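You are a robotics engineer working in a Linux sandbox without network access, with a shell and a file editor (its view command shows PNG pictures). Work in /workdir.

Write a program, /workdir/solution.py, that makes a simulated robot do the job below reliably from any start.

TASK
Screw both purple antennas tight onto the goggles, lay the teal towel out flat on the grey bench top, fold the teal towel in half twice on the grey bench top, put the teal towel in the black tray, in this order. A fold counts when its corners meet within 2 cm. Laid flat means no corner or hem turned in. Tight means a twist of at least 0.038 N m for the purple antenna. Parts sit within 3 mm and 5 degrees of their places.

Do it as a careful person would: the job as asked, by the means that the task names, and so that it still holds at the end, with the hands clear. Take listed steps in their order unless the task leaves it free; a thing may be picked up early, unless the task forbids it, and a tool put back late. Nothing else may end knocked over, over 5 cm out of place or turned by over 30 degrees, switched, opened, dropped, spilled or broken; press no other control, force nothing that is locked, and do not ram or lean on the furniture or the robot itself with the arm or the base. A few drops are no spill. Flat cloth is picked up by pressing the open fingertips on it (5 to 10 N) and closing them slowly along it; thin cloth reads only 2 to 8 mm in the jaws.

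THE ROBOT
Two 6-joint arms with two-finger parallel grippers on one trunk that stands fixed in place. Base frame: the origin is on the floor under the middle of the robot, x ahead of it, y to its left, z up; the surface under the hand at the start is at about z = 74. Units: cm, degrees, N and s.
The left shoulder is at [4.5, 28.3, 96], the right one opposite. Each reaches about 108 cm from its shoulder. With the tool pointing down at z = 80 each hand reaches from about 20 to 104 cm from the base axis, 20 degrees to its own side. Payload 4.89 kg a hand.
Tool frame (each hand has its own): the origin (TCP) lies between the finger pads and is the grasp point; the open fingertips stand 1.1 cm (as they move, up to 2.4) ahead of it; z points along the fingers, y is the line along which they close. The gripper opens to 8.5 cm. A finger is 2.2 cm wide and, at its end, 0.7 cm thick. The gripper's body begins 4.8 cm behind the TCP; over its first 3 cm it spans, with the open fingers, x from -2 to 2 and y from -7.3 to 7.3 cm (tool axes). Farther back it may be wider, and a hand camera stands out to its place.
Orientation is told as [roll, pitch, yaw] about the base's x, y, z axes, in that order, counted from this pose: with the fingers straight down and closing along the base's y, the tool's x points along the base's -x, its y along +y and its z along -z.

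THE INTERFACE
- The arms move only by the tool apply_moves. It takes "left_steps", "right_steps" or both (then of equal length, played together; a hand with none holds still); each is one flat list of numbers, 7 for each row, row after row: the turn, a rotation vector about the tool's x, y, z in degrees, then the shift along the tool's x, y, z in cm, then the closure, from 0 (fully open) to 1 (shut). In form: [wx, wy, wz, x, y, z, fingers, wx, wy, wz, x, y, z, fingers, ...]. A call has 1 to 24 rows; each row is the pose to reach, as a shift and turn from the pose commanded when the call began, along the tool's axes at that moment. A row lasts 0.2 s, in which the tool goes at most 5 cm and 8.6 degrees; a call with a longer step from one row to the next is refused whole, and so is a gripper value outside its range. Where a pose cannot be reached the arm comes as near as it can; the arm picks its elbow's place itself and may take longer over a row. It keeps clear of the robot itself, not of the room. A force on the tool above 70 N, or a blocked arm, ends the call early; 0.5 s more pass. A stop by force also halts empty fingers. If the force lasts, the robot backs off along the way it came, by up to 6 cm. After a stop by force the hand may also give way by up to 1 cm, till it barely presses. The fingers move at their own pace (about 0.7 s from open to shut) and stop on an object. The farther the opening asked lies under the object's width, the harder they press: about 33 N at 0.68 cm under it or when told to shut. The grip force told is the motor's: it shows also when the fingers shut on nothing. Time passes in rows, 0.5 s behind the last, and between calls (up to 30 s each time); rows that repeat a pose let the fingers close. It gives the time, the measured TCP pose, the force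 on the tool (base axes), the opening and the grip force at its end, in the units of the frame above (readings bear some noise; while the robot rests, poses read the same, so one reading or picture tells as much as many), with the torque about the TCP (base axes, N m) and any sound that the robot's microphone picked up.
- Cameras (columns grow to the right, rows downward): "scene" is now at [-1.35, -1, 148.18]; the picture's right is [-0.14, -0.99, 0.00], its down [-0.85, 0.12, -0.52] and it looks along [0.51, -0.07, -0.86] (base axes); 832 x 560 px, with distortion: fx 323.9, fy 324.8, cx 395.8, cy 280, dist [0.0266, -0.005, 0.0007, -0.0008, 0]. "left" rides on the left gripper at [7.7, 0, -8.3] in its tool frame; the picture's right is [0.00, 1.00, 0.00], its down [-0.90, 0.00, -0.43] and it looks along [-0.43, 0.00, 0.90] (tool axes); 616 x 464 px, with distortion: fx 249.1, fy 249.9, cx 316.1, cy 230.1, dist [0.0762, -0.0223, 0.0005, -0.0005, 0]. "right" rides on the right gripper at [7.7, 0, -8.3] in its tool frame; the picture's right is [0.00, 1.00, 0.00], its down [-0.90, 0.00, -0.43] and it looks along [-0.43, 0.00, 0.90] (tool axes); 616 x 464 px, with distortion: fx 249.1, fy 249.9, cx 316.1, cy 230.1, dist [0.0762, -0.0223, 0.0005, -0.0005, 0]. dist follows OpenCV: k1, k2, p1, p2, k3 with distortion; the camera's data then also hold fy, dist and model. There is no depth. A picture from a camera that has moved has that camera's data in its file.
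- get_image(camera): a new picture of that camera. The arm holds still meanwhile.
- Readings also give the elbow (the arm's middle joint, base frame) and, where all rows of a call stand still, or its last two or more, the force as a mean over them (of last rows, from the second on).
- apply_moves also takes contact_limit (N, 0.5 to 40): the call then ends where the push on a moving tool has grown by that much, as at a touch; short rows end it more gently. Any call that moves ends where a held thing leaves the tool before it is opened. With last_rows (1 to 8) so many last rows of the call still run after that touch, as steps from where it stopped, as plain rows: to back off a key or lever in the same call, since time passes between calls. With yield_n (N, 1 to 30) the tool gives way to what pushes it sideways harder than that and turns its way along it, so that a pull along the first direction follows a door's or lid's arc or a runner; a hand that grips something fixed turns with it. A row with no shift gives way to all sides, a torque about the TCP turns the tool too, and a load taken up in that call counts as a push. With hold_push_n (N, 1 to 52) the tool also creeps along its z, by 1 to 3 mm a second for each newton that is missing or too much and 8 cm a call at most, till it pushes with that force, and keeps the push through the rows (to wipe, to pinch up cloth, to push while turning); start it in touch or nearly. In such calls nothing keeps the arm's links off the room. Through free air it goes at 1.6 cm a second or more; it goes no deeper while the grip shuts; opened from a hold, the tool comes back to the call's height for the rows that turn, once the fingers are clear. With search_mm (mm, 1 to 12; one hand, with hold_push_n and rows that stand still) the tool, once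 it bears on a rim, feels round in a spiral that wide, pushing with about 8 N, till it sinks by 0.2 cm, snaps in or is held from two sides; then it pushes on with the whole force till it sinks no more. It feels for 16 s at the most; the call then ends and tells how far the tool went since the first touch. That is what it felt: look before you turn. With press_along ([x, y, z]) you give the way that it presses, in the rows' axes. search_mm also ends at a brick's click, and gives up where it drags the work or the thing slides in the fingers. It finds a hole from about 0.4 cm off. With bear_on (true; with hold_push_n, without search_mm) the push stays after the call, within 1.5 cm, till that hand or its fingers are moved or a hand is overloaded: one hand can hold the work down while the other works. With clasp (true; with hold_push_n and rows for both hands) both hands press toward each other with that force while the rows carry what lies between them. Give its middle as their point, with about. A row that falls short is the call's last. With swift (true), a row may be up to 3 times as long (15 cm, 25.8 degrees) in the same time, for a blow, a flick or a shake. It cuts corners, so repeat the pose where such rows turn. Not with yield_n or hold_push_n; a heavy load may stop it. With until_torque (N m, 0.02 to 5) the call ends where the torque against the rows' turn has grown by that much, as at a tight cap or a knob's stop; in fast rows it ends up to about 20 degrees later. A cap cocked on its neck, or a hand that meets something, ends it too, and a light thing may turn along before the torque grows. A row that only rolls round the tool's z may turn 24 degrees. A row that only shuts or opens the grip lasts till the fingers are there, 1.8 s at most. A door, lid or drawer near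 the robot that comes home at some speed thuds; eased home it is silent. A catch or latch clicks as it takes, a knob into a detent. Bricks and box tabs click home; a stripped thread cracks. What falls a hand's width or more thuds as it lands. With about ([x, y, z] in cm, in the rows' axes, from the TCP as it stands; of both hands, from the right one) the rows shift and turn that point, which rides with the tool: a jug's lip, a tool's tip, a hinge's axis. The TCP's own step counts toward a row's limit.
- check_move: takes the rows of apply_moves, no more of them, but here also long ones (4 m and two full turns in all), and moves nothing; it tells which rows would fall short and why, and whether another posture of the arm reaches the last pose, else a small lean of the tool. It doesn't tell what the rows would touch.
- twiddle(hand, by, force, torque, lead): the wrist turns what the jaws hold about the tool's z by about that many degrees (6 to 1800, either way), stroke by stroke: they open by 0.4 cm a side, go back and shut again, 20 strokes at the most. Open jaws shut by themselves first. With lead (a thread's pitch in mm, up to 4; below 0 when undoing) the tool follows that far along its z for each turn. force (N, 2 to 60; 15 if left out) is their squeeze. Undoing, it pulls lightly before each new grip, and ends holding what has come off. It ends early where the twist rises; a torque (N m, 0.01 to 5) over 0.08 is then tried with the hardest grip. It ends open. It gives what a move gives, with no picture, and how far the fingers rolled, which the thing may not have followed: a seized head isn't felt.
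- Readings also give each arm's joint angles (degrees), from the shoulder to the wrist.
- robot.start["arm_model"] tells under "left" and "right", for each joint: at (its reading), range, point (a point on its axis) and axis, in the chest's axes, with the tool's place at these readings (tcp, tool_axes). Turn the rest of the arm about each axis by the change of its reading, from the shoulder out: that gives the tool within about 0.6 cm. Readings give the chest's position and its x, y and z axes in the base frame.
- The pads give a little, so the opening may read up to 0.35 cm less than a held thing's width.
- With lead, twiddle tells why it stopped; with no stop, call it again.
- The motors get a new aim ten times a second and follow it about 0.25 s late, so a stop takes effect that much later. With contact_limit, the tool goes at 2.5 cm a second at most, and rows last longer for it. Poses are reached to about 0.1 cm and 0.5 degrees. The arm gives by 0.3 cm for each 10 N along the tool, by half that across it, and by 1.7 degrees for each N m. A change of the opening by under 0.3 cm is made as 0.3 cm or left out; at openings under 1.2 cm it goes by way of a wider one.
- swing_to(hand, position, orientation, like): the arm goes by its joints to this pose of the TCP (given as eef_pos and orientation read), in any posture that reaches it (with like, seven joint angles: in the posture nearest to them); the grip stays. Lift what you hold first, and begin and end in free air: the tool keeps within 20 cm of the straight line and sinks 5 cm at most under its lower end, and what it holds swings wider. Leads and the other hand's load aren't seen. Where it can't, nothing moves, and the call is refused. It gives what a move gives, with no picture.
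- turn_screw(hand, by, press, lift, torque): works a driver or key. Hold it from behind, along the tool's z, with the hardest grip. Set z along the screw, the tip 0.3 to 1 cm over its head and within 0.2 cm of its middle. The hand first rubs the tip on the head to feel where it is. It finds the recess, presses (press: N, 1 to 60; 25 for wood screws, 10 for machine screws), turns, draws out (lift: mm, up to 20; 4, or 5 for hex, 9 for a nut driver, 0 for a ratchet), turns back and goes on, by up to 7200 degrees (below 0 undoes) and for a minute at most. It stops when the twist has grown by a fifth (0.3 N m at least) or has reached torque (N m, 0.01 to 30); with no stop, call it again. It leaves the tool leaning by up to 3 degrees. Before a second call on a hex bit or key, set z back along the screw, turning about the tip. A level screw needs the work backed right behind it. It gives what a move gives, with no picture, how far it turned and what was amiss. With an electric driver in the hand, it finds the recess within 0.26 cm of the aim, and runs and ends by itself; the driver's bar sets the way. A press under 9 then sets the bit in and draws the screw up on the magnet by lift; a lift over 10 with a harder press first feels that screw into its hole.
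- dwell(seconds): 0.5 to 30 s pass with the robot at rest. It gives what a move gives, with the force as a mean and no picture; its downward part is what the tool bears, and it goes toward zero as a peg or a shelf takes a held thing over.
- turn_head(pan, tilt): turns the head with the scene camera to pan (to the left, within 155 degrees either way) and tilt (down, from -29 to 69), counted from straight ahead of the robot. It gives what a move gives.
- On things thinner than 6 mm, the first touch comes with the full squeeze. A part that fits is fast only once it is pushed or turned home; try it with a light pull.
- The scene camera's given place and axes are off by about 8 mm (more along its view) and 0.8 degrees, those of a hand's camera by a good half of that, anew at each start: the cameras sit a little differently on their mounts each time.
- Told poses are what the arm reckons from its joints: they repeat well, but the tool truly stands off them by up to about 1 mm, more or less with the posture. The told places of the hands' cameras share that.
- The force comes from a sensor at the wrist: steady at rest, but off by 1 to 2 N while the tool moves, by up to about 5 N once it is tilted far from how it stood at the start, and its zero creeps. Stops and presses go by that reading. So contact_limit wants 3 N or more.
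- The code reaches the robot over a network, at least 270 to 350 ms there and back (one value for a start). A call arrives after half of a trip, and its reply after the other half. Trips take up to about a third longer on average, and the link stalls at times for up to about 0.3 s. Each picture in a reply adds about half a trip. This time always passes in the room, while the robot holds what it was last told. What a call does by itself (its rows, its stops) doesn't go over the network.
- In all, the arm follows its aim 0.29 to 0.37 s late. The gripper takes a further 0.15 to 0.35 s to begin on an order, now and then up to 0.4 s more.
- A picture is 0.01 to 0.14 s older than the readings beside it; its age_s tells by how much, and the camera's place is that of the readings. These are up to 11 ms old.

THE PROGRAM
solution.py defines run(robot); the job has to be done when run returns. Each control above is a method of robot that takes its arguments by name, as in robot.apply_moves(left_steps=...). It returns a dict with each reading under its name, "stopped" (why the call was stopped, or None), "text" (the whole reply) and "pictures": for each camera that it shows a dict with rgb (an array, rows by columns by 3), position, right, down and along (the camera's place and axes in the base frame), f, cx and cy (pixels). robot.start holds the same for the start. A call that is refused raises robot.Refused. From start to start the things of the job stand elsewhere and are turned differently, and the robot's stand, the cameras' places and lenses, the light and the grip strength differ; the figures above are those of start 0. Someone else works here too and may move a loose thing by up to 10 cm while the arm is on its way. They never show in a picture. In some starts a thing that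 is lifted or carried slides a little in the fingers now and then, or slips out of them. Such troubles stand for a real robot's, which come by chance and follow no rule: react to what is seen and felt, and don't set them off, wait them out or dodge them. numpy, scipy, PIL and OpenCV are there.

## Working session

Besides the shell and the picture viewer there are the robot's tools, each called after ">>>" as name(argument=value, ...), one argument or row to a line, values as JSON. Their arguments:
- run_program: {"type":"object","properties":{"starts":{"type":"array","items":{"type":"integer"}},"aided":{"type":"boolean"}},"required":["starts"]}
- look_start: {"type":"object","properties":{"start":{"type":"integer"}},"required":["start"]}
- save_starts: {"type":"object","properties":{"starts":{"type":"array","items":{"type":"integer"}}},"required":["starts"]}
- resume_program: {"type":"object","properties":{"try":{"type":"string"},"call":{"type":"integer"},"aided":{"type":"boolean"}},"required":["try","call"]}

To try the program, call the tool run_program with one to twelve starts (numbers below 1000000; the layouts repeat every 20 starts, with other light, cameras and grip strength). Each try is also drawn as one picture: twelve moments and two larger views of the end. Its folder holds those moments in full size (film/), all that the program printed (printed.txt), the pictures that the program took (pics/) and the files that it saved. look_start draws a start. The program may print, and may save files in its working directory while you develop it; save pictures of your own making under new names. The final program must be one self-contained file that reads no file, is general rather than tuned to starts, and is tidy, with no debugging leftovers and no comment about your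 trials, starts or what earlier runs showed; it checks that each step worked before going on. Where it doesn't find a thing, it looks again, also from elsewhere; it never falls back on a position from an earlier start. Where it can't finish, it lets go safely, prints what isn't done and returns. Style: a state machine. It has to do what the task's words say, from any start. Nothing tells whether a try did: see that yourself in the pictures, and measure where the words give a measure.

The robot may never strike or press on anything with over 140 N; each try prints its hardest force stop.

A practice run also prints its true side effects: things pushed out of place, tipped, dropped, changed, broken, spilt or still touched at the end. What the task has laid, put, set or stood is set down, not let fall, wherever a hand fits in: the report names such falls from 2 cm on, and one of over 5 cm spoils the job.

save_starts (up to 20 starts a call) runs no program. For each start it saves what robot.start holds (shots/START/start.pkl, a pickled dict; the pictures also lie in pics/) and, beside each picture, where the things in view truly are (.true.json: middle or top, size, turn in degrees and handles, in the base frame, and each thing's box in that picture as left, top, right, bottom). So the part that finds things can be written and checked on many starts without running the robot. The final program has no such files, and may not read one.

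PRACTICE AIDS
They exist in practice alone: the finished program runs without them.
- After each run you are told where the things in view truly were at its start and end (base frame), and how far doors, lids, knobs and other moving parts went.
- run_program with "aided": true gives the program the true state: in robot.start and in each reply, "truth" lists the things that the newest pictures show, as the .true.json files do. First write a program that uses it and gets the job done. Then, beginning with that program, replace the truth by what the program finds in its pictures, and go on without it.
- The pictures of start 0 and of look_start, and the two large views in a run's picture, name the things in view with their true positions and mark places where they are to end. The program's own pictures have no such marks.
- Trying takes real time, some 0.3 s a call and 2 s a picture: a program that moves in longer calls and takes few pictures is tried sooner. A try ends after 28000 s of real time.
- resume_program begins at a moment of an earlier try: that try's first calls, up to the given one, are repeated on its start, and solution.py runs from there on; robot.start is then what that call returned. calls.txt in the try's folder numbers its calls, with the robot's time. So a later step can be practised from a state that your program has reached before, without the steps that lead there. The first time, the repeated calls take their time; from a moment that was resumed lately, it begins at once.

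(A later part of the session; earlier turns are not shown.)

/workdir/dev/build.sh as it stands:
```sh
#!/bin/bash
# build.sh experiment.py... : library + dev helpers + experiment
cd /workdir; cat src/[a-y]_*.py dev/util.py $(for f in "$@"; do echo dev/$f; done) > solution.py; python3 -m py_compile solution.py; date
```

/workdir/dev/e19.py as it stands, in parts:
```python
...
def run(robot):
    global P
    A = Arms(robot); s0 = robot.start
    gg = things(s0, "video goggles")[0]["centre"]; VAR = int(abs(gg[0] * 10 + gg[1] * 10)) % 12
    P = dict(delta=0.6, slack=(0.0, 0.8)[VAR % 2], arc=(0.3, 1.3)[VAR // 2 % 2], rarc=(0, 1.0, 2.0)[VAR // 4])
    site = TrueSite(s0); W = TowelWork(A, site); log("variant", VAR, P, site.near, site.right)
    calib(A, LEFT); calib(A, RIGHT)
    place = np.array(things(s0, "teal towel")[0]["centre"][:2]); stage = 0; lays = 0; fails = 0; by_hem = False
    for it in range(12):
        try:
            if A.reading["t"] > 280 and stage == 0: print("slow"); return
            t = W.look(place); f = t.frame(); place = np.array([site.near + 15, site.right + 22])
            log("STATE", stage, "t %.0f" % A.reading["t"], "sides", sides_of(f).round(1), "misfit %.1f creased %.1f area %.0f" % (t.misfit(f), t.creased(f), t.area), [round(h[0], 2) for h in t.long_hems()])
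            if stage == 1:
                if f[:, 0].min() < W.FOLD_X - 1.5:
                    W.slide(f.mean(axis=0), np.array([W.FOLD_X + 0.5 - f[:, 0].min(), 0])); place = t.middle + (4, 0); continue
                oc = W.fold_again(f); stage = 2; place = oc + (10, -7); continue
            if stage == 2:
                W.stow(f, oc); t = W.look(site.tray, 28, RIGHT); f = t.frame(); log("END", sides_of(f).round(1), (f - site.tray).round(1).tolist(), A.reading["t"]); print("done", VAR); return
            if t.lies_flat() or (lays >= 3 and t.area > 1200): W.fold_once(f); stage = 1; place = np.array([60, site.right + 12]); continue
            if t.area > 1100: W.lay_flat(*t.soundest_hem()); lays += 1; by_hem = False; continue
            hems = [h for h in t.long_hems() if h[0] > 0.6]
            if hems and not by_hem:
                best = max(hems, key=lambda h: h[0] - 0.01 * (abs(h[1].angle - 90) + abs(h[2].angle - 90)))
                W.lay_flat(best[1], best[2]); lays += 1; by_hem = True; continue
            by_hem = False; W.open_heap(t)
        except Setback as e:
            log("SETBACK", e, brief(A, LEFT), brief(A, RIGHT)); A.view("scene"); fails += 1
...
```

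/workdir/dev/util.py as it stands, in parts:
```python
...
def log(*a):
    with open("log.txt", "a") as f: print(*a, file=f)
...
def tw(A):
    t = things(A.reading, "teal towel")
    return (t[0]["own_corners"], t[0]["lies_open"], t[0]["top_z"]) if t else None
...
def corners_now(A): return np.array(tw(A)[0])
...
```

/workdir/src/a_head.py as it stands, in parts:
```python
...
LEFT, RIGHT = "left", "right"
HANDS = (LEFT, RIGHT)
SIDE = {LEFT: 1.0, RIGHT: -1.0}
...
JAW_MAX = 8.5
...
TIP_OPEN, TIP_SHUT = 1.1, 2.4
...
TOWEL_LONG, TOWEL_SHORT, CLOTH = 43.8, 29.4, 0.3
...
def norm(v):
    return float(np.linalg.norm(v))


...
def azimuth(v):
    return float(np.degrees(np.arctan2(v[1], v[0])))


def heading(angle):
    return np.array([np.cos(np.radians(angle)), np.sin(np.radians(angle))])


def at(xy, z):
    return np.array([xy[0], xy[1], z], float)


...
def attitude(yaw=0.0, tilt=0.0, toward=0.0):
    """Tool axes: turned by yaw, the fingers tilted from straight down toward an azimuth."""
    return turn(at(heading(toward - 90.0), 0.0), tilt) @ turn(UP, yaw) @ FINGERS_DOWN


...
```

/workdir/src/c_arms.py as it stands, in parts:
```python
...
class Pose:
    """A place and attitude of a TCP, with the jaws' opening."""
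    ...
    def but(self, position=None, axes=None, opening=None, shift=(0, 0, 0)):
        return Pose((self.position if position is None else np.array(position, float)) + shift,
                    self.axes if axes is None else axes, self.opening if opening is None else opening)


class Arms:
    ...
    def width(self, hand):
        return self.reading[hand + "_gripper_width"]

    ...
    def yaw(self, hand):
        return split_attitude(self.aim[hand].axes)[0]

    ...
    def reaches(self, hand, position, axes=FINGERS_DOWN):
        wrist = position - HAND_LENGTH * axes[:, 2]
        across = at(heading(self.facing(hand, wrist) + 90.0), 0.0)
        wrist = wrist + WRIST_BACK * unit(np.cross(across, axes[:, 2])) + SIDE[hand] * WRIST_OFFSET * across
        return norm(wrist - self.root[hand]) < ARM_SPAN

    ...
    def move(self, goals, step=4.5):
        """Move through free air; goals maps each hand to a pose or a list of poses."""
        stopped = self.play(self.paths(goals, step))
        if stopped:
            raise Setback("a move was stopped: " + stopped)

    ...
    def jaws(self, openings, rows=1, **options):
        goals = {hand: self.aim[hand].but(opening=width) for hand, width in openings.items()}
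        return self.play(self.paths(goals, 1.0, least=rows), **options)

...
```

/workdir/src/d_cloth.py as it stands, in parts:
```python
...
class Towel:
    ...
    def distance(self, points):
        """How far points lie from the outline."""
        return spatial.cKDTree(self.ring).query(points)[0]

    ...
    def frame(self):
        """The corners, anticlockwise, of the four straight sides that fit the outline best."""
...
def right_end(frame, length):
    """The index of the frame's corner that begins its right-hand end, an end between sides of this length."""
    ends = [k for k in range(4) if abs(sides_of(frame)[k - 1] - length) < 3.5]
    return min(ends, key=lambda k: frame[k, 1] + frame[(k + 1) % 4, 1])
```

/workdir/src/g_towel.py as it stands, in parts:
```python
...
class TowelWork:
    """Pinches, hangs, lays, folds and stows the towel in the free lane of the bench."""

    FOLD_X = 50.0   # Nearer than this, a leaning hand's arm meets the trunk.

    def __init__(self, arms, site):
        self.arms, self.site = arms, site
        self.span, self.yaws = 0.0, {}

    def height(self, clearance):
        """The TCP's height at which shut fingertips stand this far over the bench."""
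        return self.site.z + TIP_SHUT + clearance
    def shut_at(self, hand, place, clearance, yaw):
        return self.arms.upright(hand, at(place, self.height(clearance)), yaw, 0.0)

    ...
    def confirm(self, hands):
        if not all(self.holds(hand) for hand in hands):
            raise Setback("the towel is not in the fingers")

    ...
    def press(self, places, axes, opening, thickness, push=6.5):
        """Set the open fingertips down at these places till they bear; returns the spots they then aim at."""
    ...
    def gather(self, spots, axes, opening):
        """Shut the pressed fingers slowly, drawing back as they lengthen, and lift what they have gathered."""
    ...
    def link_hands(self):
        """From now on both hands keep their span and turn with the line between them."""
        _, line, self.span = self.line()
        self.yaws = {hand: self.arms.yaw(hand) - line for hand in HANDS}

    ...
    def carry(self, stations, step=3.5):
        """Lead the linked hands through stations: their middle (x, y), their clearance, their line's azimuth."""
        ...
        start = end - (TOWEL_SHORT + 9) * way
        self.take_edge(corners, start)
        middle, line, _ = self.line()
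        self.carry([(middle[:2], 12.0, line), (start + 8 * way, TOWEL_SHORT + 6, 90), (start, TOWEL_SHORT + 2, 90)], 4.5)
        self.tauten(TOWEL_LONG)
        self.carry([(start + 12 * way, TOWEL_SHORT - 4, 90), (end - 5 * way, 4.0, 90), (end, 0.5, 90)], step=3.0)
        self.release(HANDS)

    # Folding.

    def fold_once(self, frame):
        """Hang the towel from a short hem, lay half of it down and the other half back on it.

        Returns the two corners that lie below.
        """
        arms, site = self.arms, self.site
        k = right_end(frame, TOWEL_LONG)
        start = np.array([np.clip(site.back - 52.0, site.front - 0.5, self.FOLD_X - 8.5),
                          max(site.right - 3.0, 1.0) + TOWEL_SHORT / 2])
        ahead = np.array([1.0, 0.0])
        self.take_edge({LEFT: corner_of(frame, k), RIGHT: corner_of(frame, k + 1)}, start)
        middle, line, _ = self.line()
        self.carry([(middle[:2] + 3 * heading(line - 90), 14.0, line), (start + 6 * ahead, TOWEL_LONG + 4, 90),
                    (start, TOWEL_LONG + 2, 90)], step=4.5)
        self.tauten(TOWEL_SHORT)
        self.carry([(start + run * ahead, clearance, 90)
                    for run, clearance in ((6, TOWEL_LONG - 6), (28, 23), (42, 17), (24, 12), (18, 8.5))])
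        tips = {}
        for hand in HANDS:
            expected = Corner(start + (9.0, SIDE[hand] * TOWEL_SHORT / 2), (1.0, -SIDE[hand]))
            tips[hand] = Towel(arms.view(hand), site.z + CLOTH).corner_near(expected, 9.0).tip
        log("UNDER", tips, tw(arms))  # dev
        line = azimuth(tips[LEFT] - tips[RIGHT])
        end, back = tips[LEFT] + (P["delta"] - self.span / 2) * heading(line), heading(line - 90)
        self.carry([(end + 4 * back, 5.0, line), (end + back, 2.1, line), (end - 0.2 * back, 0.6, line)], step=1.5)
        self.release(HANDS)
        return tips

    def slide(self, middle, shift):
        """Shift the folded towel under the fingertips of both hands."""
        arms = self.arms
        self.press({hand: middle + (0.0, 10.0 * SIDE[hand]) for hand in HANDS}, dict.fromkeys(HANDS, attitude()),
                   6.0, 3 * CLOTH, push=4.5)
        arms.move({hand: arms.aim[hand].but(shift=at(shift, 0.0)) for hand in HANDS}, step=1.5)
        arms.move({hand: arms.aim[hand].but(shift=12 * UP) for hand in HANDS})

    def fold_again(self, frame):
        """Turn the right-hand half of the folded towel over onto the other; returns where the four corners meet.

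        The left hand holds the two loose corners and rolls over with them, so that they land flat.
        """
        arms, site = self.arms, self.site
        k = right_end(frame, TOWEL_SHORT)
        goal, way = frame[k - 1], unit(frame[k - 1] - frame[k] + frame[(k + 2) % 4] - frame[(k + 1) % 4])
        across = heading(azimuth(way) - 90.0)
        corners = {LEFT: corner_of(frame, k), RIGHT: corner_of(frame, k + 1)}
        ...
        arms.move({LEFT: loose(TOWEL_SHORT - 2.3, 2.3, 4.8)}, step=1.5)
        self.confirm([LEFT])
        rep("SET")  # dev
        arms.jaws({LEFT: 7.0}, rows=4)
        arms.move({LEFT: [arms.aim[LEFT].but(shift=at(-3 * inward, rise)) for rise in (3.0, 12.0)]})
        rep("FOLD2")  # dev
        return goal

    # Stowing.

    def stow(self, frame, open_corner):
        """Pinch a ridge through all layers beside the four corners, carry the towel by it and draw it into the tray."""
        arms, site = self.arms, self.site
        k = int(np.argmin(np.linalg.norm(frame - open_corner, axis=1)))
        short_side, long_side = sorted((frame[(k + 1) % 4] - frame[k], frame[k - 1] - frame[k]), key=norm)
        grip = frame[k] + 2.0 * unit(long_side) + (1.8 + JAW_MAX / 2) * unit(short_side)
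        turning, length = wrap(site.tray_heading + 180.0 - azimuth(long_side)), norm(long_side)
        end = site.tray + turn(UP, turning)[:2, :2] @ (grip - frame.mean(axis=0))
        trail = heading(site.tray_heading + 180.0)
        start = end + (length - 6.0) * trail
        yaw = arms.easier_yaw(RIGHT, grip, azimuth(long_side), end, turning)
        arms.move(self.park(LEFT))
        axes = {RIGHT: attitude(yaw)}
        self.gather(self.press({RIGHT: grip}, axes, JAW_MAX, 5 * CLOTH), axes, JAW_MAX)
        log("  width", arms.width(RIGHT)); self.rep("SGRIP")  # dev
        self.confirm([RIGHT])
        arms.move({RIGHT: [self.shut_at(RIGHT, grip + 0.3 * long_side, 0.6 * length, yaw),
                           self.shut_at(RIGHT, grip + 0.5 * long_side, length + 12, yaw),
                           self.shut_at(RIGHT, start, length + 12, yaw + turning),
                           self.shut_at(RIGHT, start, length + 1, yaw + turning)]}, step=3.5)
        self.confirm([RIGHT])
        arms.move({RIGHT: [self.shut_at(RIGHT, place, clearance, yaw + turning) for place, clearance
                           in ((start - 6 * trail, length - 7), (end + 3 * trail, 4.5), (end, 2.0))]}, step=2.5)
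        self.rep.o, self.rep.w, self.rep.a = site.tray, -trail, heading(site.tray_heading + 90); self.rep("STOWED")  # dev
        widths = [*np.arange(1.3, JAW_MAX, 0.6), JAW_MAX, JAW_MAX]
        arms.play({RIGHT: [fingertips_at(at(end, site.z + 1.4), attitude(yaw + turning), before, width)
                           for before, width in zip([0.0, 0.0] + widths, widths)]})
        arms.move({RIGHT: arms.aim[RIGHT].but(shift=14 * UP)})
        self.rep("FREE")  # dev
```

```bash
cd /workdir; cp src/g_towel.py dev/g_towel_029.py; python3 - <<'E'
p='src/g_towel.py'; s=open(p).read()
a=s.index("    # Folding.\n"); b=s.index("    # Stowing.\n")
s=s[:a]+'''    # Folding.

    def fold(self, frame, length, layers):
        """Pinch up the line that halves the sides of this length, let both halves hang and draw them onto the bench."""
        arms, site = self.arms, self.site
        k = right_end(frame, length)
        near, far = (frame[k] + frame[k - 1]) / 2, (frame[(k + 1) % 4] + frame[(k + 2) % 4]) / 2
        across = azimuth(far - near)
        near, far = near + 1.8 * heading(across), far - 1.8 * heading(across)
        reachable = [lean for lean in range(0, 5 if layers == 1 else 45, 5)
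                     if arms.reaches(RIGHT, at(far, site.z + 13.0), attitude(0.0, lean, across))]
        if reachable or layers > 1:
            places = {LEFT: near, RIGHT: far}
            axes = {LEFT: attitude(across), RIGHT: attitude(across + 180.0, min(reachable, default=45), across)}
        else:
            places, axes = {LEFT: far, RIGHT: near}, dict.fromkeys(HANDS, attitude(across))
        self.rep = rep = Rep2(arms, layers); rep("START", (near + far) / 2); log("  swap", not reachable, reachable[:1], (far - near).round(1))  # dev
        self.gather(self.press(places, axes, JAW_MAX, (2 * layers - 1) * CLOTH), axes, JAW_MAX)
        log("  widths", [arms.width(h) for h in HANDS])  # dev
        self.confirm(HANDS)
        self.link_hands()
        middle, line, _ = self.line()
        hanging = length / 2 - 3.0
        end, ahead = np.array([self.FOLD_X, max(site.right + TOWEL_SHORT / 2, 12.0)]), np.array([1.0, 0.0])
        self.carry([(middle[:2], hanging + 4.0, line), (end + 12 * ahead, hanging + 5.0, 90)])
        rep("HANG")  # dev
        lean = P["lean"][layers - 1]
        axes = {hand: attitude(arms.yaw(hand), lean, 0.0) for hand in HANDS}
        for stations in ([(26.0, hanging + 2.5)], P["path"][layers - 1]):
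            arms.move({hand: [Pose(at(end + (run, SIDE[hand] * self.span / 2), site.z + rise) - TIP_SHUT * axes[hand][:, 2],
                                   axes[hand], 0.0) for run, rise in stations] for hand in HANDS}, step=2.5)
            self.confirm(HANDS)
        rep("LAID")  # dev
        arms.jaws(dict.fromkeys(HANDS, 3.0), rows=3)
        arms.move({hand: [arms.aim[hand].but(shift=-4.5 * axes[hand][:, 2]), self.shut_at(hand, arms.aim[hand].position, 14.0, arms.yaw(hand)).but(opening=3.0)]
                   for hand in HANDS}, step=2.5)
        rep("FOLD%d" % layers)  # dev
        return end + length / 4 * ahead

'''+s[b:]
s=s.replace("FOLD_X = 50.0","FOLD_X = 52.0")
s=s.replace('''    def stow(self, frame, open_corner):''','''    def stow(self, frame):''')
s=s.replace('''        k = int(np.argmin(np.linalg.norm(frame - open_corner, axis=1)))
''','''        k = int(np.argmax(frame @ (1.0, -1.0)))
''')
s=s.replace('''in ((start - 6 * trail, length - 7), (end + 3 * trail, 4.5), (end, 2.0))]}, step=2.5)
        self.rep.o, self.rep.w, self.rep.a = site.tray, -trail, heading(site.tray_heading + 90); self.rep("STOWED")  # dev''','''in ((start - 6 * trail, length - 7), *[(end + a * trail, b) for a, b in P["stow"]])]}, step=2.5)
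        self.rep("STOWED")  # dev''')
s=s.replace("site.z + 1.4), attitude","site.z + P[\"sink\"]), attitude")
open(p,'w').write(s)
E
cat >> dev/util.py <<'E'
class Rep2:
    def __init__(s, A, layers):
        c = corners_now(A); s.A = A; i = np.argsort(-c[:, 1]); key = (lambda k: c[k, 0]) if layers == 1 else (lambda k: c[k, 2])
        s.order = sorted(i[:2], key=key) + sorted(i[2:], key=key); s.names = ("Ln", "Lf", "Rn", "Rf") if layers == 1 else "CDAB"
        if layers == 2 and hasattr(A, "low"): s.order = sorted(i[:2], key=lambda k: k not in A.low) + sorted(i[2:], key=lambda k: k not in A.low)
    def __call__(s, name, origin=None):
        c = corners_now(s.A); o = c[:, :2].mean(axis=0) if origin is None else origin
        if name == "HANG" and s.names != "CDAB": s.A.low = list(np.argsort(c[:, 0])[:2])
        log(name, " ".join("%s(%.1f %.1f %.1f)" % (n, *(c[i, :2] - o), c[i, 2] - 74) for n, i in zip(s.names, s.order)), "m%.1f" % spatial.distance.pdist(c[:, :2]).max(), tw(s.A)[1:])
E
python3 - <<'E'
s=open('/workdir/dev/e19.py').read()
a=s.index("    P = dict("); b=s.index("\n",a)
s=s[:a]+'''    P = dict(lean=((30, 45)[VAR % 2], (45, 53)[VAR // 2 % 2]), path=(((18, 13), (6, 4), (0, 2.0)), (((14, 7.5), (4, 3.2), (0, 2.2)), ((22, 10), (6, 5.5), (0, 2.2)), ((20, 7), (14, 3.2), (0, 2.2)))[VAR // 4]),
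             stow=(((0, 6), (0, 2.0)), ((-1, 6), (0, 2.5)))[VAR % 2], sink=(1.4, 2.2)[VAR // 2 % 2])'''+s[b:]
a=s.index("            if stage == 1:\n"); b=s.index("            if stage == 2:")
s=s[:a]+"            if stage == 1: place = W.fold(f, TOWEL_SHORT, 2); stage = 2; continue\n"+s[b:]
s=s.replace("W.stow(f, oc)","W.stow(f)").replace("W.fold_once(f); stage = 1; place = np.array([60, site.right + 12]); continue","place = W.fold(f, TOWEL_LONG, 1); stage = 1; continue")
open('/workdir/dev/e21.py','w').write(s)
E
dev/build.sh e21.py
```

```text
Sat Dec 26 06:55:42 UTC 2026
```

>>> run_program(
  starts=[0,1,2,4,6,7,8,9,12,14,17,19],
  aided=true,
)

```text
start 0: the program ran to its end; ended at 262 s after 117 calls; force stops 0; side effects: none; picture: runs/032_start0/film.png
truly, at the start (base frame, cm): video goggles middle [31.5, -10.3, 76.6], turned 123.0 degrees; purple antenna middle [56.8, -22.8, 74.8], turned 45.0 degrees; purple antenna middle [51.7, -28.4, 74.8], turned 152.0 degrees; teal towel middle [47.5, 4.2, 76.1], its own corners [[45.8, 6.1, 74.3], [38.9, -5.5, 74.7], [64.9, 5.4, 74.3], [40.1, 15.3, 75.2]], 32% lying open; grey bench top top [54.9, 26.0, 74.0], turned -90.0 degrees; black tray top [38.9, -41.8, 74.4], turned -90.0 degrees; antenna holder middle [48.9, -19.0, 74.9], turned -90.0 degrees; black tray middle [38.9, -41.8, 75.7], turned -90.0 degrees
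truly, at the end (base frame, cm): video goggles middle [31.5, -10.3, 76.6], turned 123.0 degrees; purple antenna middle [56.8, -22.8, 74.8], turned 45.0 degrees; purple antenna middle [51.7, -28.5, 74.8], turned 152.0 degrees; teal towel middle [38.9, -41.0, 76.4], its own corners [[39.7, -39.0, 74.7], [52.1, -40.1, 74.7], [48.8, -37.9, 74.7], [50.8, -40.5, 74.7]], 23% lying open; grey bench top top [54.9, 26.0, 74.0], turned -90.0 degrees; black tray top [38.9, -41.8, 74.4], turned -90.0 degrees; black tray middle [38.9, -41.8, 75.7], turned -90.0 degrees; antenna holder middle [48.9, -19.0, 74.9], turned -90.0 degrees
done 8

start 1: the program ran to its end; ended at 313 s after 134 calls; force stops 0; side effects: none; picture: runs/032_start1/film.png
truly, at the start (base frame, cm): video goggles middle [41.7, -35.2, 76.6], turned 88.0 degrees; purple antenna middle [50.4, -43.4, 74.8], turned 168.0 degrees; purple antenna middle [33.3, -27.5, 74.8], turned -95.0 degrees; teal towel middle [51.1, -10.5, 76.5], its own corners [[49.5, -8.0, 74.3], [43.7, -19.6, 74.9], [57.8, -6.9, 74.3], [43.0, 0.7, 74.3]], 24% lying open; grey bench top top [59.9, 11.0, 74.0], turned -90.0 degrees; black tray top [43.9, -56.8, 74.4], turned -90.0 degrees; antenna holder middle [53.9, -34.0, 74.9], turned -90.0 degrees; black tray middle [43.9, -56.8, 75.7], turned -90.0 degrees
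truly, at the end (base frame, cm): video goggles middle [41.7, -35.2, 76.6], turned 88.0 degrees; purple antenna middle [50.4, -43.4, 74.8], turned 168.0 degrees; purple antenna middle [33.3, -27.5, 74.8], turned -95.0 degrees; teal towel middle [44.6, -56.5, 76.0], its own corners [[54.6, -53.4, 74.7], [57.0, -51.5, 74.7], [54.2, -50.8, 74.9], [54.5, -52.1, 74.7]], 25% lying open; grey bench top top [59.9, 11.0, 74.0], turned -90.0 degrees; black tray top [43.9, -56.8, 74.4], turned -90.0 degrees; black tray middle [43.9, -56.8, 75.7], turned -90.0 degrees; folded orange t-shirt middle [44.3, 73.2, 77.1], turned -89.0 degrees; folded orange t-shirt middle [45.2, 73.7, 75.0], turned -91.0 degrees; antenna holder middle [53.9, -34.0, 74.9], turned -90.0 degrees
done 5

start 2: the program ran to its end; ended at 240 s after 104 calls; force stops 0; side effects: none; picture: runs/032_start2/film.png
truly, at the start (base frame, cm): video goggles middle [49.7, -9.7, 76.6], turned -178.0 degrees; purple antenna middle [64.6, -17.9, 74.8], turned 125.0 degrees; purple antenna middle [64.9, -11.2, 75.5], turned -130.0 degrees; teal towel middle [53.7, 11.9, 76.6], its own corners [[51.4, 15.5, 74.3], [46.9, 2.2, 74.9], [61.7, 16.2, 74.9], [45.5, 23.1, 74.3]], 24% lying open; grey bench top top [69.9, 31.0, 74.0], turned -90.0 degrees; black tray top [53.9, -36.8, 74.4], turned -90.0 degrees; black tray middle [53.9, -36.8, 75.7], turned -90.0 degrees; antenna holder middle [62.3, -10.2, 74.9], turned -90.0 degrees
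truly, at the end (base frame, cm): video goggles middle [49.7, -9.7, 76.6], turned -178.0 degrees; purple antenna middle [64.6, -17.9, 74.8], turned 125.0 degrees; purple antenna middle [64.9, -11.2, 75.5], turned -130.0 degrees; teal towel middle [55.4, -35.9, 75.8], its own corners [[67.0, -33.4, 74.7], [66.1, -33.8, 74.7], [65.3, -29.7, 74.7], [65.5, -29.9, 75.2]], 27% lying open; grey bench top top [69.9, 31.0, 74.0], turned -90.0 degrees; black tray top [53.9, -36.8, 74.4], turned -90.0 degrees; black tray middle [53.9, -36.8, 75.7], turned -90.0 degrees; antenna holder middle [62.3, -10.2, 74.9], turned -90.0 degrees
done 4

start 4: the program ran to its end; ended at 271 s after 116 calls; force stops 0; side effects: none; picture: runs/032_start4/film.png
truly, at the start (base frame, cm): video goggles middle [49.9, -23.1, 76.6], turned -72.0 degrees; purple antenna middle [71.1, -24.3, 74.8], turned -41.0 degrees; purple antenna middle [69.8, -29.9, 74.8], turned -108.0 degrees; teal towel middle [56.0, -4.2, 76.3], its own corners [[54.9, -2.5, 74.3], [50.1, -14.2, 74.3], [65.8, 0.5, 74.3], [46.8, 5.4, 74.3]], 26% lying open; grey bench top top [69.9, 16.0, 74.0], turned -90.0 degrees; black tray top [53.9, -51.8, 74.4], turned -90.0 degrees; black tray middle [53.9, -51.8, 75.7], turned -90.0 degrees; antenna holder middle [63.9, -29.0, 74.9], turned -90.0 degrees
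truly, at the end (base frame, cm): video goggles middle [49.9, -23.1, 76.6], turned -72.0 degrees; purple antenna middle [71.1, -24.3, 74.8], turned -41.0 degrees; purple antenna middle [69.8, -29.9, 74.8], turned -108.0 degrees; teal towel middle [54.1, -50.6, 76.3], its own corners [[64.5, -45.3, 74.7], [63.3, -48.7, 74.7], [63.8, -49.6, 75.8], [66.0, -47.7, 76.1]], 24% lying open; grey bench top top [69.9, 16.0, 74.0], turned -90.0 degrees; black tray top [53.9, -51.8, 74.4], turned -90.0 degrees; black tray middle [53.9, -51.8, 75.7], turned -90.0 degrees; antenna holder middle [63.9, -29.0, 74.9], turned -90.0 degrees; folded orange t-shirt middle [54.4, 78.2, 77.1], turned -89.0 degrees; folded orange t-shirt middle [55.2, 78.7, 75.0], turned -91.0 degrees
done 4

start 6: the program ran to its end; ended at 338 s after 150 calls; force stops 1, the hardest at 70 N; side effects: none; picture: runs/032_start6/film.png
truly, at the start (base frame, cm): video goggles middle [35.1, -13.2, 76.6], turned -1.0 degrees; purple antenna middle [56.4, -17.9, 74.8], turned -121.0 degrees; purple antenna middle [54.5, -13.9, 74.8], turned -132.0 degrees; teal towel middle [47.1, 2.4, 76.3], its own corners [[46.2, 4.3, 74.3], [39.3, -5.7, 74.6], [57.4, -4.8, 77.1], [40.4, 15.1, 74.3]], 24% lying open; grey bench top top [54.9, 26.0, 74.0], turned -90.0 degrees; black tray top [38.9, -41.8, 74.4], turned -90.0 degrees; antenna holder middle [48.9, -19.0, 74.9], turned -90.0 degrees; black tray middle [38.9, -41.8, 75.7], turned -90.0 degrees
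truly, at the end (base frame, cm): video goggles middle [35.1, -13.2, 76.6], turned -1.0 degrees; purple antenna middle [56.4, -17.9, 74.8], turned -121.0 degrees; purple antenna middle [54.5, -13.9, 74.8], turned -132.0 degrees; teal towel middle [40.3, -40.9, 76.3], its own corners [[52.3, -39.0, 76.1], [50.9, -40.4, 76.7], [50.3, -36.0, 74.7], [50.3, -35.7, 75.2]], 24% lying open; grey bench top top [54.9, 26.0, 74.0], turned -90.0 degrees; black tray top [38.9, -41.8, 74.4], turned -90.0 degrees; black tray middle [38.9, -41.8, 75.7], turned -90.0 degrees; antenna holder middle [48.9, -19.0, 74.9], turned -90.0 degrees
done 3

start 7: the program ran to its end; ended at 272 s after 120 calls; force stops 1, the hardest at 70 N; side effects: none; picture: runs/032_start7/film.png
truly, at the start (base frame, cm): video goggles middle [40.3, -16.4, 76.6], turned -66.0 degrees; purple antenna middle [61.2, -15.4, 74.8], turned -148.0 degrees; purple antenna middle [63.6, -30.1, 74.8], turned 36.0 degrees; teal towel middle [56.4, -2.0, 76.4], its own corners [[54.9, 0.9, 74.3], [48.9, -10.9, 75.0], [63.9, -0.2, 74.3], [48.6, 9.6, 74.3]], 24% lying open; grey bench top top [64.9, 21.0, 74.0], turned -90.0 degrees; black tray top [48.9, -46.8, 74.4], turned -90.0 degrees; antenna holder middle [58.9, -24.0, 74.9], turned -90.0 degrees; black tray middle [48.9, -46.8, 75.7], turned -90.0 degrees
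truly, at the end (base frame, cm): video goggles middle [40.3, -16.4, 76.6], turned -66.0 degrees; purple antenna middle [61.2, -15.4, 74.8], turned -148.0 degrees; purple antenna middle [63.6, -30.1, 74.8], turned 36.0 degrees; teal towel middle [50.6, -45.5, 76.3], its own corners [[61.9, -43.8, 76.9], [60.9, -44.1, 75.1], [61.0, -41.0, 74.7], [60.7, -42.6, 75.8]], 24% lying open; grey bench top top [64.9, 21.0, 74.0], turned -90.0 degrees; black tray top [48.9, -46.8, 74.4], turned -90.0 degrees; black tray middle [48.9, -46.8, 75.7], turned -90.0 degrees; antenna holder middle [58.9, -24.0, 74.9], turned -90.0 degrees; folded orange t-shirt middle [49.4, 83.2, 77.1], turned -89.0 degrees
done 11

start 8: the program ran to its end; ended at 187 s after 82 calls; force stops 0; side effects: none; picture: runs/032_start8/film.png
truly, at the start (base frame, cm): video goggles middle [43.9, -14.4, 76.6], turned 91.0 degrees; purple antenna middle [68.0, -19.1, 74.8], turned -11.0 degrees; purple antenna middle [59.5, -23.6, 75.4], turned 4.0 degrees; teal towel middle [51.7, 3.7, 76.6], its own corners [[50.4, 6.2, 74.3], [44.9, -5.7, 74.4], [57.4, -6.0, 78.8], [44.0, 16.4, 74.3]], 24% lying open; grey bench top top [64.9, 26.0, 74.0], turned -90.0 degrees; black tray top [48.9, -41.8, 74.4], turned -90.0 degrees; black tray middle [48.9, -41.8, 75.7], turned -90.0 degrees; antenna holder middle [60.7, -17.4, 74.9], turned -88.0 degrees
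truly, at the end (base frame, cm): video goggles middle [43.9, -14.4, 76.6], turned 91.0 degrees; purple antenna middle [68.0, -19.1, 74.8], turned -11.0 degrees; purple antenna middle [59.5, -23.6, 75.4], turned 4.0 degrees; teal towel middle [56.8, 18.9, 75.2], its own corners [[62.7, 7.5, 74.9], [62.4, 8.5, 74.3], [62.8, 8.7, 74.8], [65.7, 9.2, 74.6]], 29% lying open; grey bench top top [64.9, 26.0, 74.0], turned -90.0 degrees; antenna holder middle [60.7, -17.4, 74.9], turned -88.0 degrees
setback 1 a move was stopped: the arm fell short

start 9: the program ran to its end; ended at 299 s after 146 calls; force stops 1, the hardest at 70 N; side effects: none; picture: runs/032_start9/film.png
truly, at the start (base frame, cm): video goggles middle [41.3, -12.8, 76.6], turned 125.0 degrees; purple antenna middle [65.5, -11.7, 74.8], turned -101.0 degrees; purple antenna middle [65.2, -23.1, 74.8], turned -47.0 degrees; teal towel middle [59.8, 7.8, 76.5], its own corners [[59.6, 10.8, 74.3], [50.8, 0.2, 74.6], [67.2, 10.9, 75.0], [56.1, 22.1, 74.3]], 24% lying open; grey bench top top [64.9, 26.0, 74.0], turned -90.0 degrees; black tray top [48.9, -41.8, 74.4], turned -90.0 degrees; antenna holder middle [58.9, -19.0, 74.9], turned -90.0 degrees; black tray middle [48.9, -41.8, 75.7], turned -90.0 degrees
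truly, at the end (base frame, cm): video goggles middle [41.3, -12.8, 76.6], turned 125.0 degrees; purple antenna middle [65.5, -11.7, 74.8], turned -101.0 degrees; purple antenna middle [65.2, -23.1, 74.8], turned -47.0 degrees; teal towel middle [51.3, 27.5, 74.4], its own corners [[37.4, 47.0, 74.3], [66.4, 49.0, 74.6], [66.6, 6.3, 75.0], [37.4, 5.6, 74.3]], 97% lying open; grey bench top top [64.9, 26.0, 74.0], turned -90.0 degrees; antenna holder middle [58.9, -19.0, 74.9], turned -90.0 degrees; orange club t-shirt middle [82.8, 87.0, 77.5], its own corners (two of the hem, then the upper outer ends) [[74.7, 87.4, 74.2], [82.3, 89.3, 74.1], [84.4, 77.2, 74.1], [76.7, 94.3, 74.3]], the middle of its top edge [91.9, 81.7, 74.2], 17% lying open
slow

start 12: the program ran to its end; ended at 220 s after 104 calls; force stops 1, the hardest at 70 N; side effects: pit towel is still touched; picture: runs/032_start12/film.png
truly, at the start (base frame, cm): video goggles middle [30.9, -9.5, 76.6], turned 79.0 degrees; purple antenna middle [51.4, -3.9, 74.8], turned 28.0 degrees; purple antenna middle [52.3, -22.7, 74.8], turned -109.0 degrees; teal towel middle [51.4, 15.7, 76.4], its own corners [[50.3, 19.3, 74.3], [42.4, 7.8, 74.6], [59.1, 18.6, 75.6], [47.8, 30.5, 74.3]], 26% lying open; grey bench top top [54.9, 31.0, 74.0], turned -90.0 degrees; black tray top [38.9, -36.8, 74.4], turned -90.0 degrees; antenna holder middle [48.9, -14.0, 74.9], turned -90.0 degrees; black tray middle [38.9, -36.8, 75.7], turned -90.0 degrees
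truly, at the end (base frame, cm): purple antenna middle [51.4, -3.9, 74.8], turned 28.0 degrees; purple antenna middle [52.3, -22.7, 74.8], turned -109.0 degrees; teal towel middle [56.6, 24.5, 75.4], its own corners [[62.6, 13.1, 75.2], [61.8, 13.7, 74.4], [65.1, 15.8, 74.3], [64.3, 14.8, 75.3]], 28% lying open; grey bench top top [54.9, 31.0, 74.0], turned -90.0 degrees; antenna holder middle [48.9, -14.0, 74.9], turned -90.0 degrees
setback 1 a move was stopped: the arm fell short

start 14: the program ran to its end; ended at 294 s after 137 calls; force stops 0; side effects: none; picture: runs/032_start14/film.png
truly, at the start (base frame, cm): video goggles middle [49.6, -26.7, 76.6], turned 130.0 degrees; purple antenna middle [78.3, -28.1, 74.8], turned -80.0 degrees; purple antenna middle [61.1, -37.1, 74.8], turned 40.0 degrees; teal towel middle [68.0, -9.2, 76.5], its own corners [[66.9, -6.7, 74.3], [59.9, -17.9, 74.6], [77.8, -15.8, 74.9], [61.5, 3.0, 74.3]], 26% lying open; grey bench top top [74.9, 11.0, 74.0], turned -90.0 degrees; black tray top [58.9, -56.8, 74.4], turned -90.0 degrees; antenna holder middle [68.9, -34.0, 74.9], turned -90.0 degrees; black tray middle [58.9, -56.8, 75.7], turned -90.0 degrees
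truly, at the end (base frame, cm): video goggles middle [49.6, -26.7, 76.6], turned 130.0 degrees; purple antenna middle [78.3, -28.1, 74.8], turned -80.0 degrees; purple antenna middle [61.1, -37.1, 74.8], turned 40.0 degrees; teal towel middle [58.5, 12.6, 74.3], its own corners [[73.3, 34.1, 75.2], [44.4, 34.3, 74.3], [45.2, -9.6, 74.4], [74.1, -8.5, 74.5]], 98% lying open; grey bench top top [74.9, 11.0, 74.0], turned -90.0 degrees; antenna holder middle [68.9, -34.0, 74.9], turned -90.0 degrees; folded orange t-shirt middle [59.4, 73.2, 77.1], turned -89.0 degrees; orange club t-shirt middle [92.8, 72.0, 77.5], its own corners (two of the hem, then the upper outer ends) [[84.7, 72.4, 74.2], [92.3, 74.3, 74.1], [94.4, 62.2, 74.1], [86.7, 79.3, 74.3]], the middle of its top edge [101.9, 66.7, 74.2], 17% lying open; folded orange t-shirt middle [60.2, 73.7, 75.0], turned -91.0 degrees
slow

start 17: the program ran to its end; ended at 237 s after 105 calls; force stops 1, the hardest at 70 N; side effects: none; picture: runs/032_start17/film.png
truly, at the start (base frame, cm): video goggles middle [35.4, -25.6, 76.6], turned 1.0 degrees; purple antenna middle [46.6, -14.6, 74.8], turned 60.0 degrees; purple antenna middle [57.6, -21.0, 74.8], turned 7.0 degrees; teal towel middle [53.0, -1.1, 76.6], its own corners [[52.4, 1.2, 74.3], [44.0, -9.0, 74.7], [60.8, -0.2, 75.3], [49.3, 14.2, 74.3]], 25% lying open; grey bench top top [59.9, 21.0, 74.0], turned -90.0 degrees; black tray top [43.9, -46.8, 74.4], turned -90.0 degrees; antenna holder middle [53.9, -24.0, 74.9], turned -90.0 degrees; black tray middle [43.9, -46.8, 75.7], turned -90.0 degrees
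truly, at the end (base frame, cm): video goggles middle [35.4, -25.6, 76.6], turned 1.0 degrees; purple antenna middle [46.6, -14.6, 74.8], turned 60.0 degrees; purple antenna middle [57.6, -21.0, 74.8], turned 7.0 degrees; teal towel middle [44.2, -45.4, 76.2], its own corners [[54.5, -43.7, 75.4], [54.3, -42.8, 75.8], [56.1, -42.0, 78.5], [53.8, -43.9, 75.1]], 24% lying open; grey bench top top [59.9, 21.0, 74.0], turned -90.0 degrees; black tray top [43.9, -46.8, 74.4], turned -90.0 degrees; black tray middle [43.9, -46.8, 75.7], turned -90.0 degrees; antenna holder middle [53.9, -24.0, 74.9], turned -90.0 degrees; folded orange t-shirt middle [44.3, 83.2, 77.1], turned -89.0 degrees; folded orange t-shirt middle [45.2, 83.7, 75.0], turned -91.0 degrees
done 2

start 19: the program ran to its end; ended at 282 s after 132 calls; force stops 0; side effects: none; picture: runs/032_start19/film.png
truly, at the start (base frame, cm): video goggles middle [55.5, -4.1, 76.6], turned 6.0 degrees; purple antenna middle [47.3, -15.0, 74.8], turned -129.0 degrees; purple antenna middle [76.9, -23.5, 74.8], turned -114.0 degrees; teal towel middle [61.7, 16.2, 76.4], its own corners [[60.7, 19.0, 74.3], [54.9, 6.8, 74.7], [67.4, 7.8, 78.3], [57.8, 31.1, 74.3]], 23% lying open; grey bench top top [74.9, 31.0, 74.0], turned -90.0 degrees; black tray top [58.9, -36.8, 74.4], turned -90.0 degrees; antenna holder middle [68.9, -14.0, 74.9], turned -90.0 degrees; black tray middle [58.9, -36.8, 75.7], turned -90.0 degrees
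truly, at the end (base frame, cm): video goggles middle [55.5, -4.1, 76.6], turned 6.0 degrees; purple antenna middle [47.3, -15.0, 74.8], turned -129.0 degrees; purple antenna middle [76.9, -23.5, 74.8], turned -114.0 degrees; teal towel middle [64.5, 30.7, 74.8], its own corners [[82.7, 32.5, 74.6], [67.3, 56.4, 74.6], [72.8, 15.0, 74.6], [44.7, 12.5, 75.8]], 57% lying open; grey bench top top [74.9, 31.0, 74.0], turned -90.0 degrees; black tray top [58.9, -36.8, 74.4], turned -90.0 degrees; antenna holder middle [68.9, -14.0, 74.9], turned -90.0 degrees; folded orange t-shirt middle [59.3, 93.2, 77.1], turned -89.0 degrees; folded orange t-shirt middle [60.2, 93.7, 75.0], turned -91.0 degrees; orange club t-shirt middle [92.7, 92.1, 77.5], its own corners (two of the hem, then the upper outer ends) [[84.7, 92.5, 74.2], [92.3, 94.3, 74.1], [94.4, 82.2, 74.1], [86.7, 99.3, 74.3]], the middle of its top edge [101.9, 86.8, 74.2], 17% lying open
slow
```

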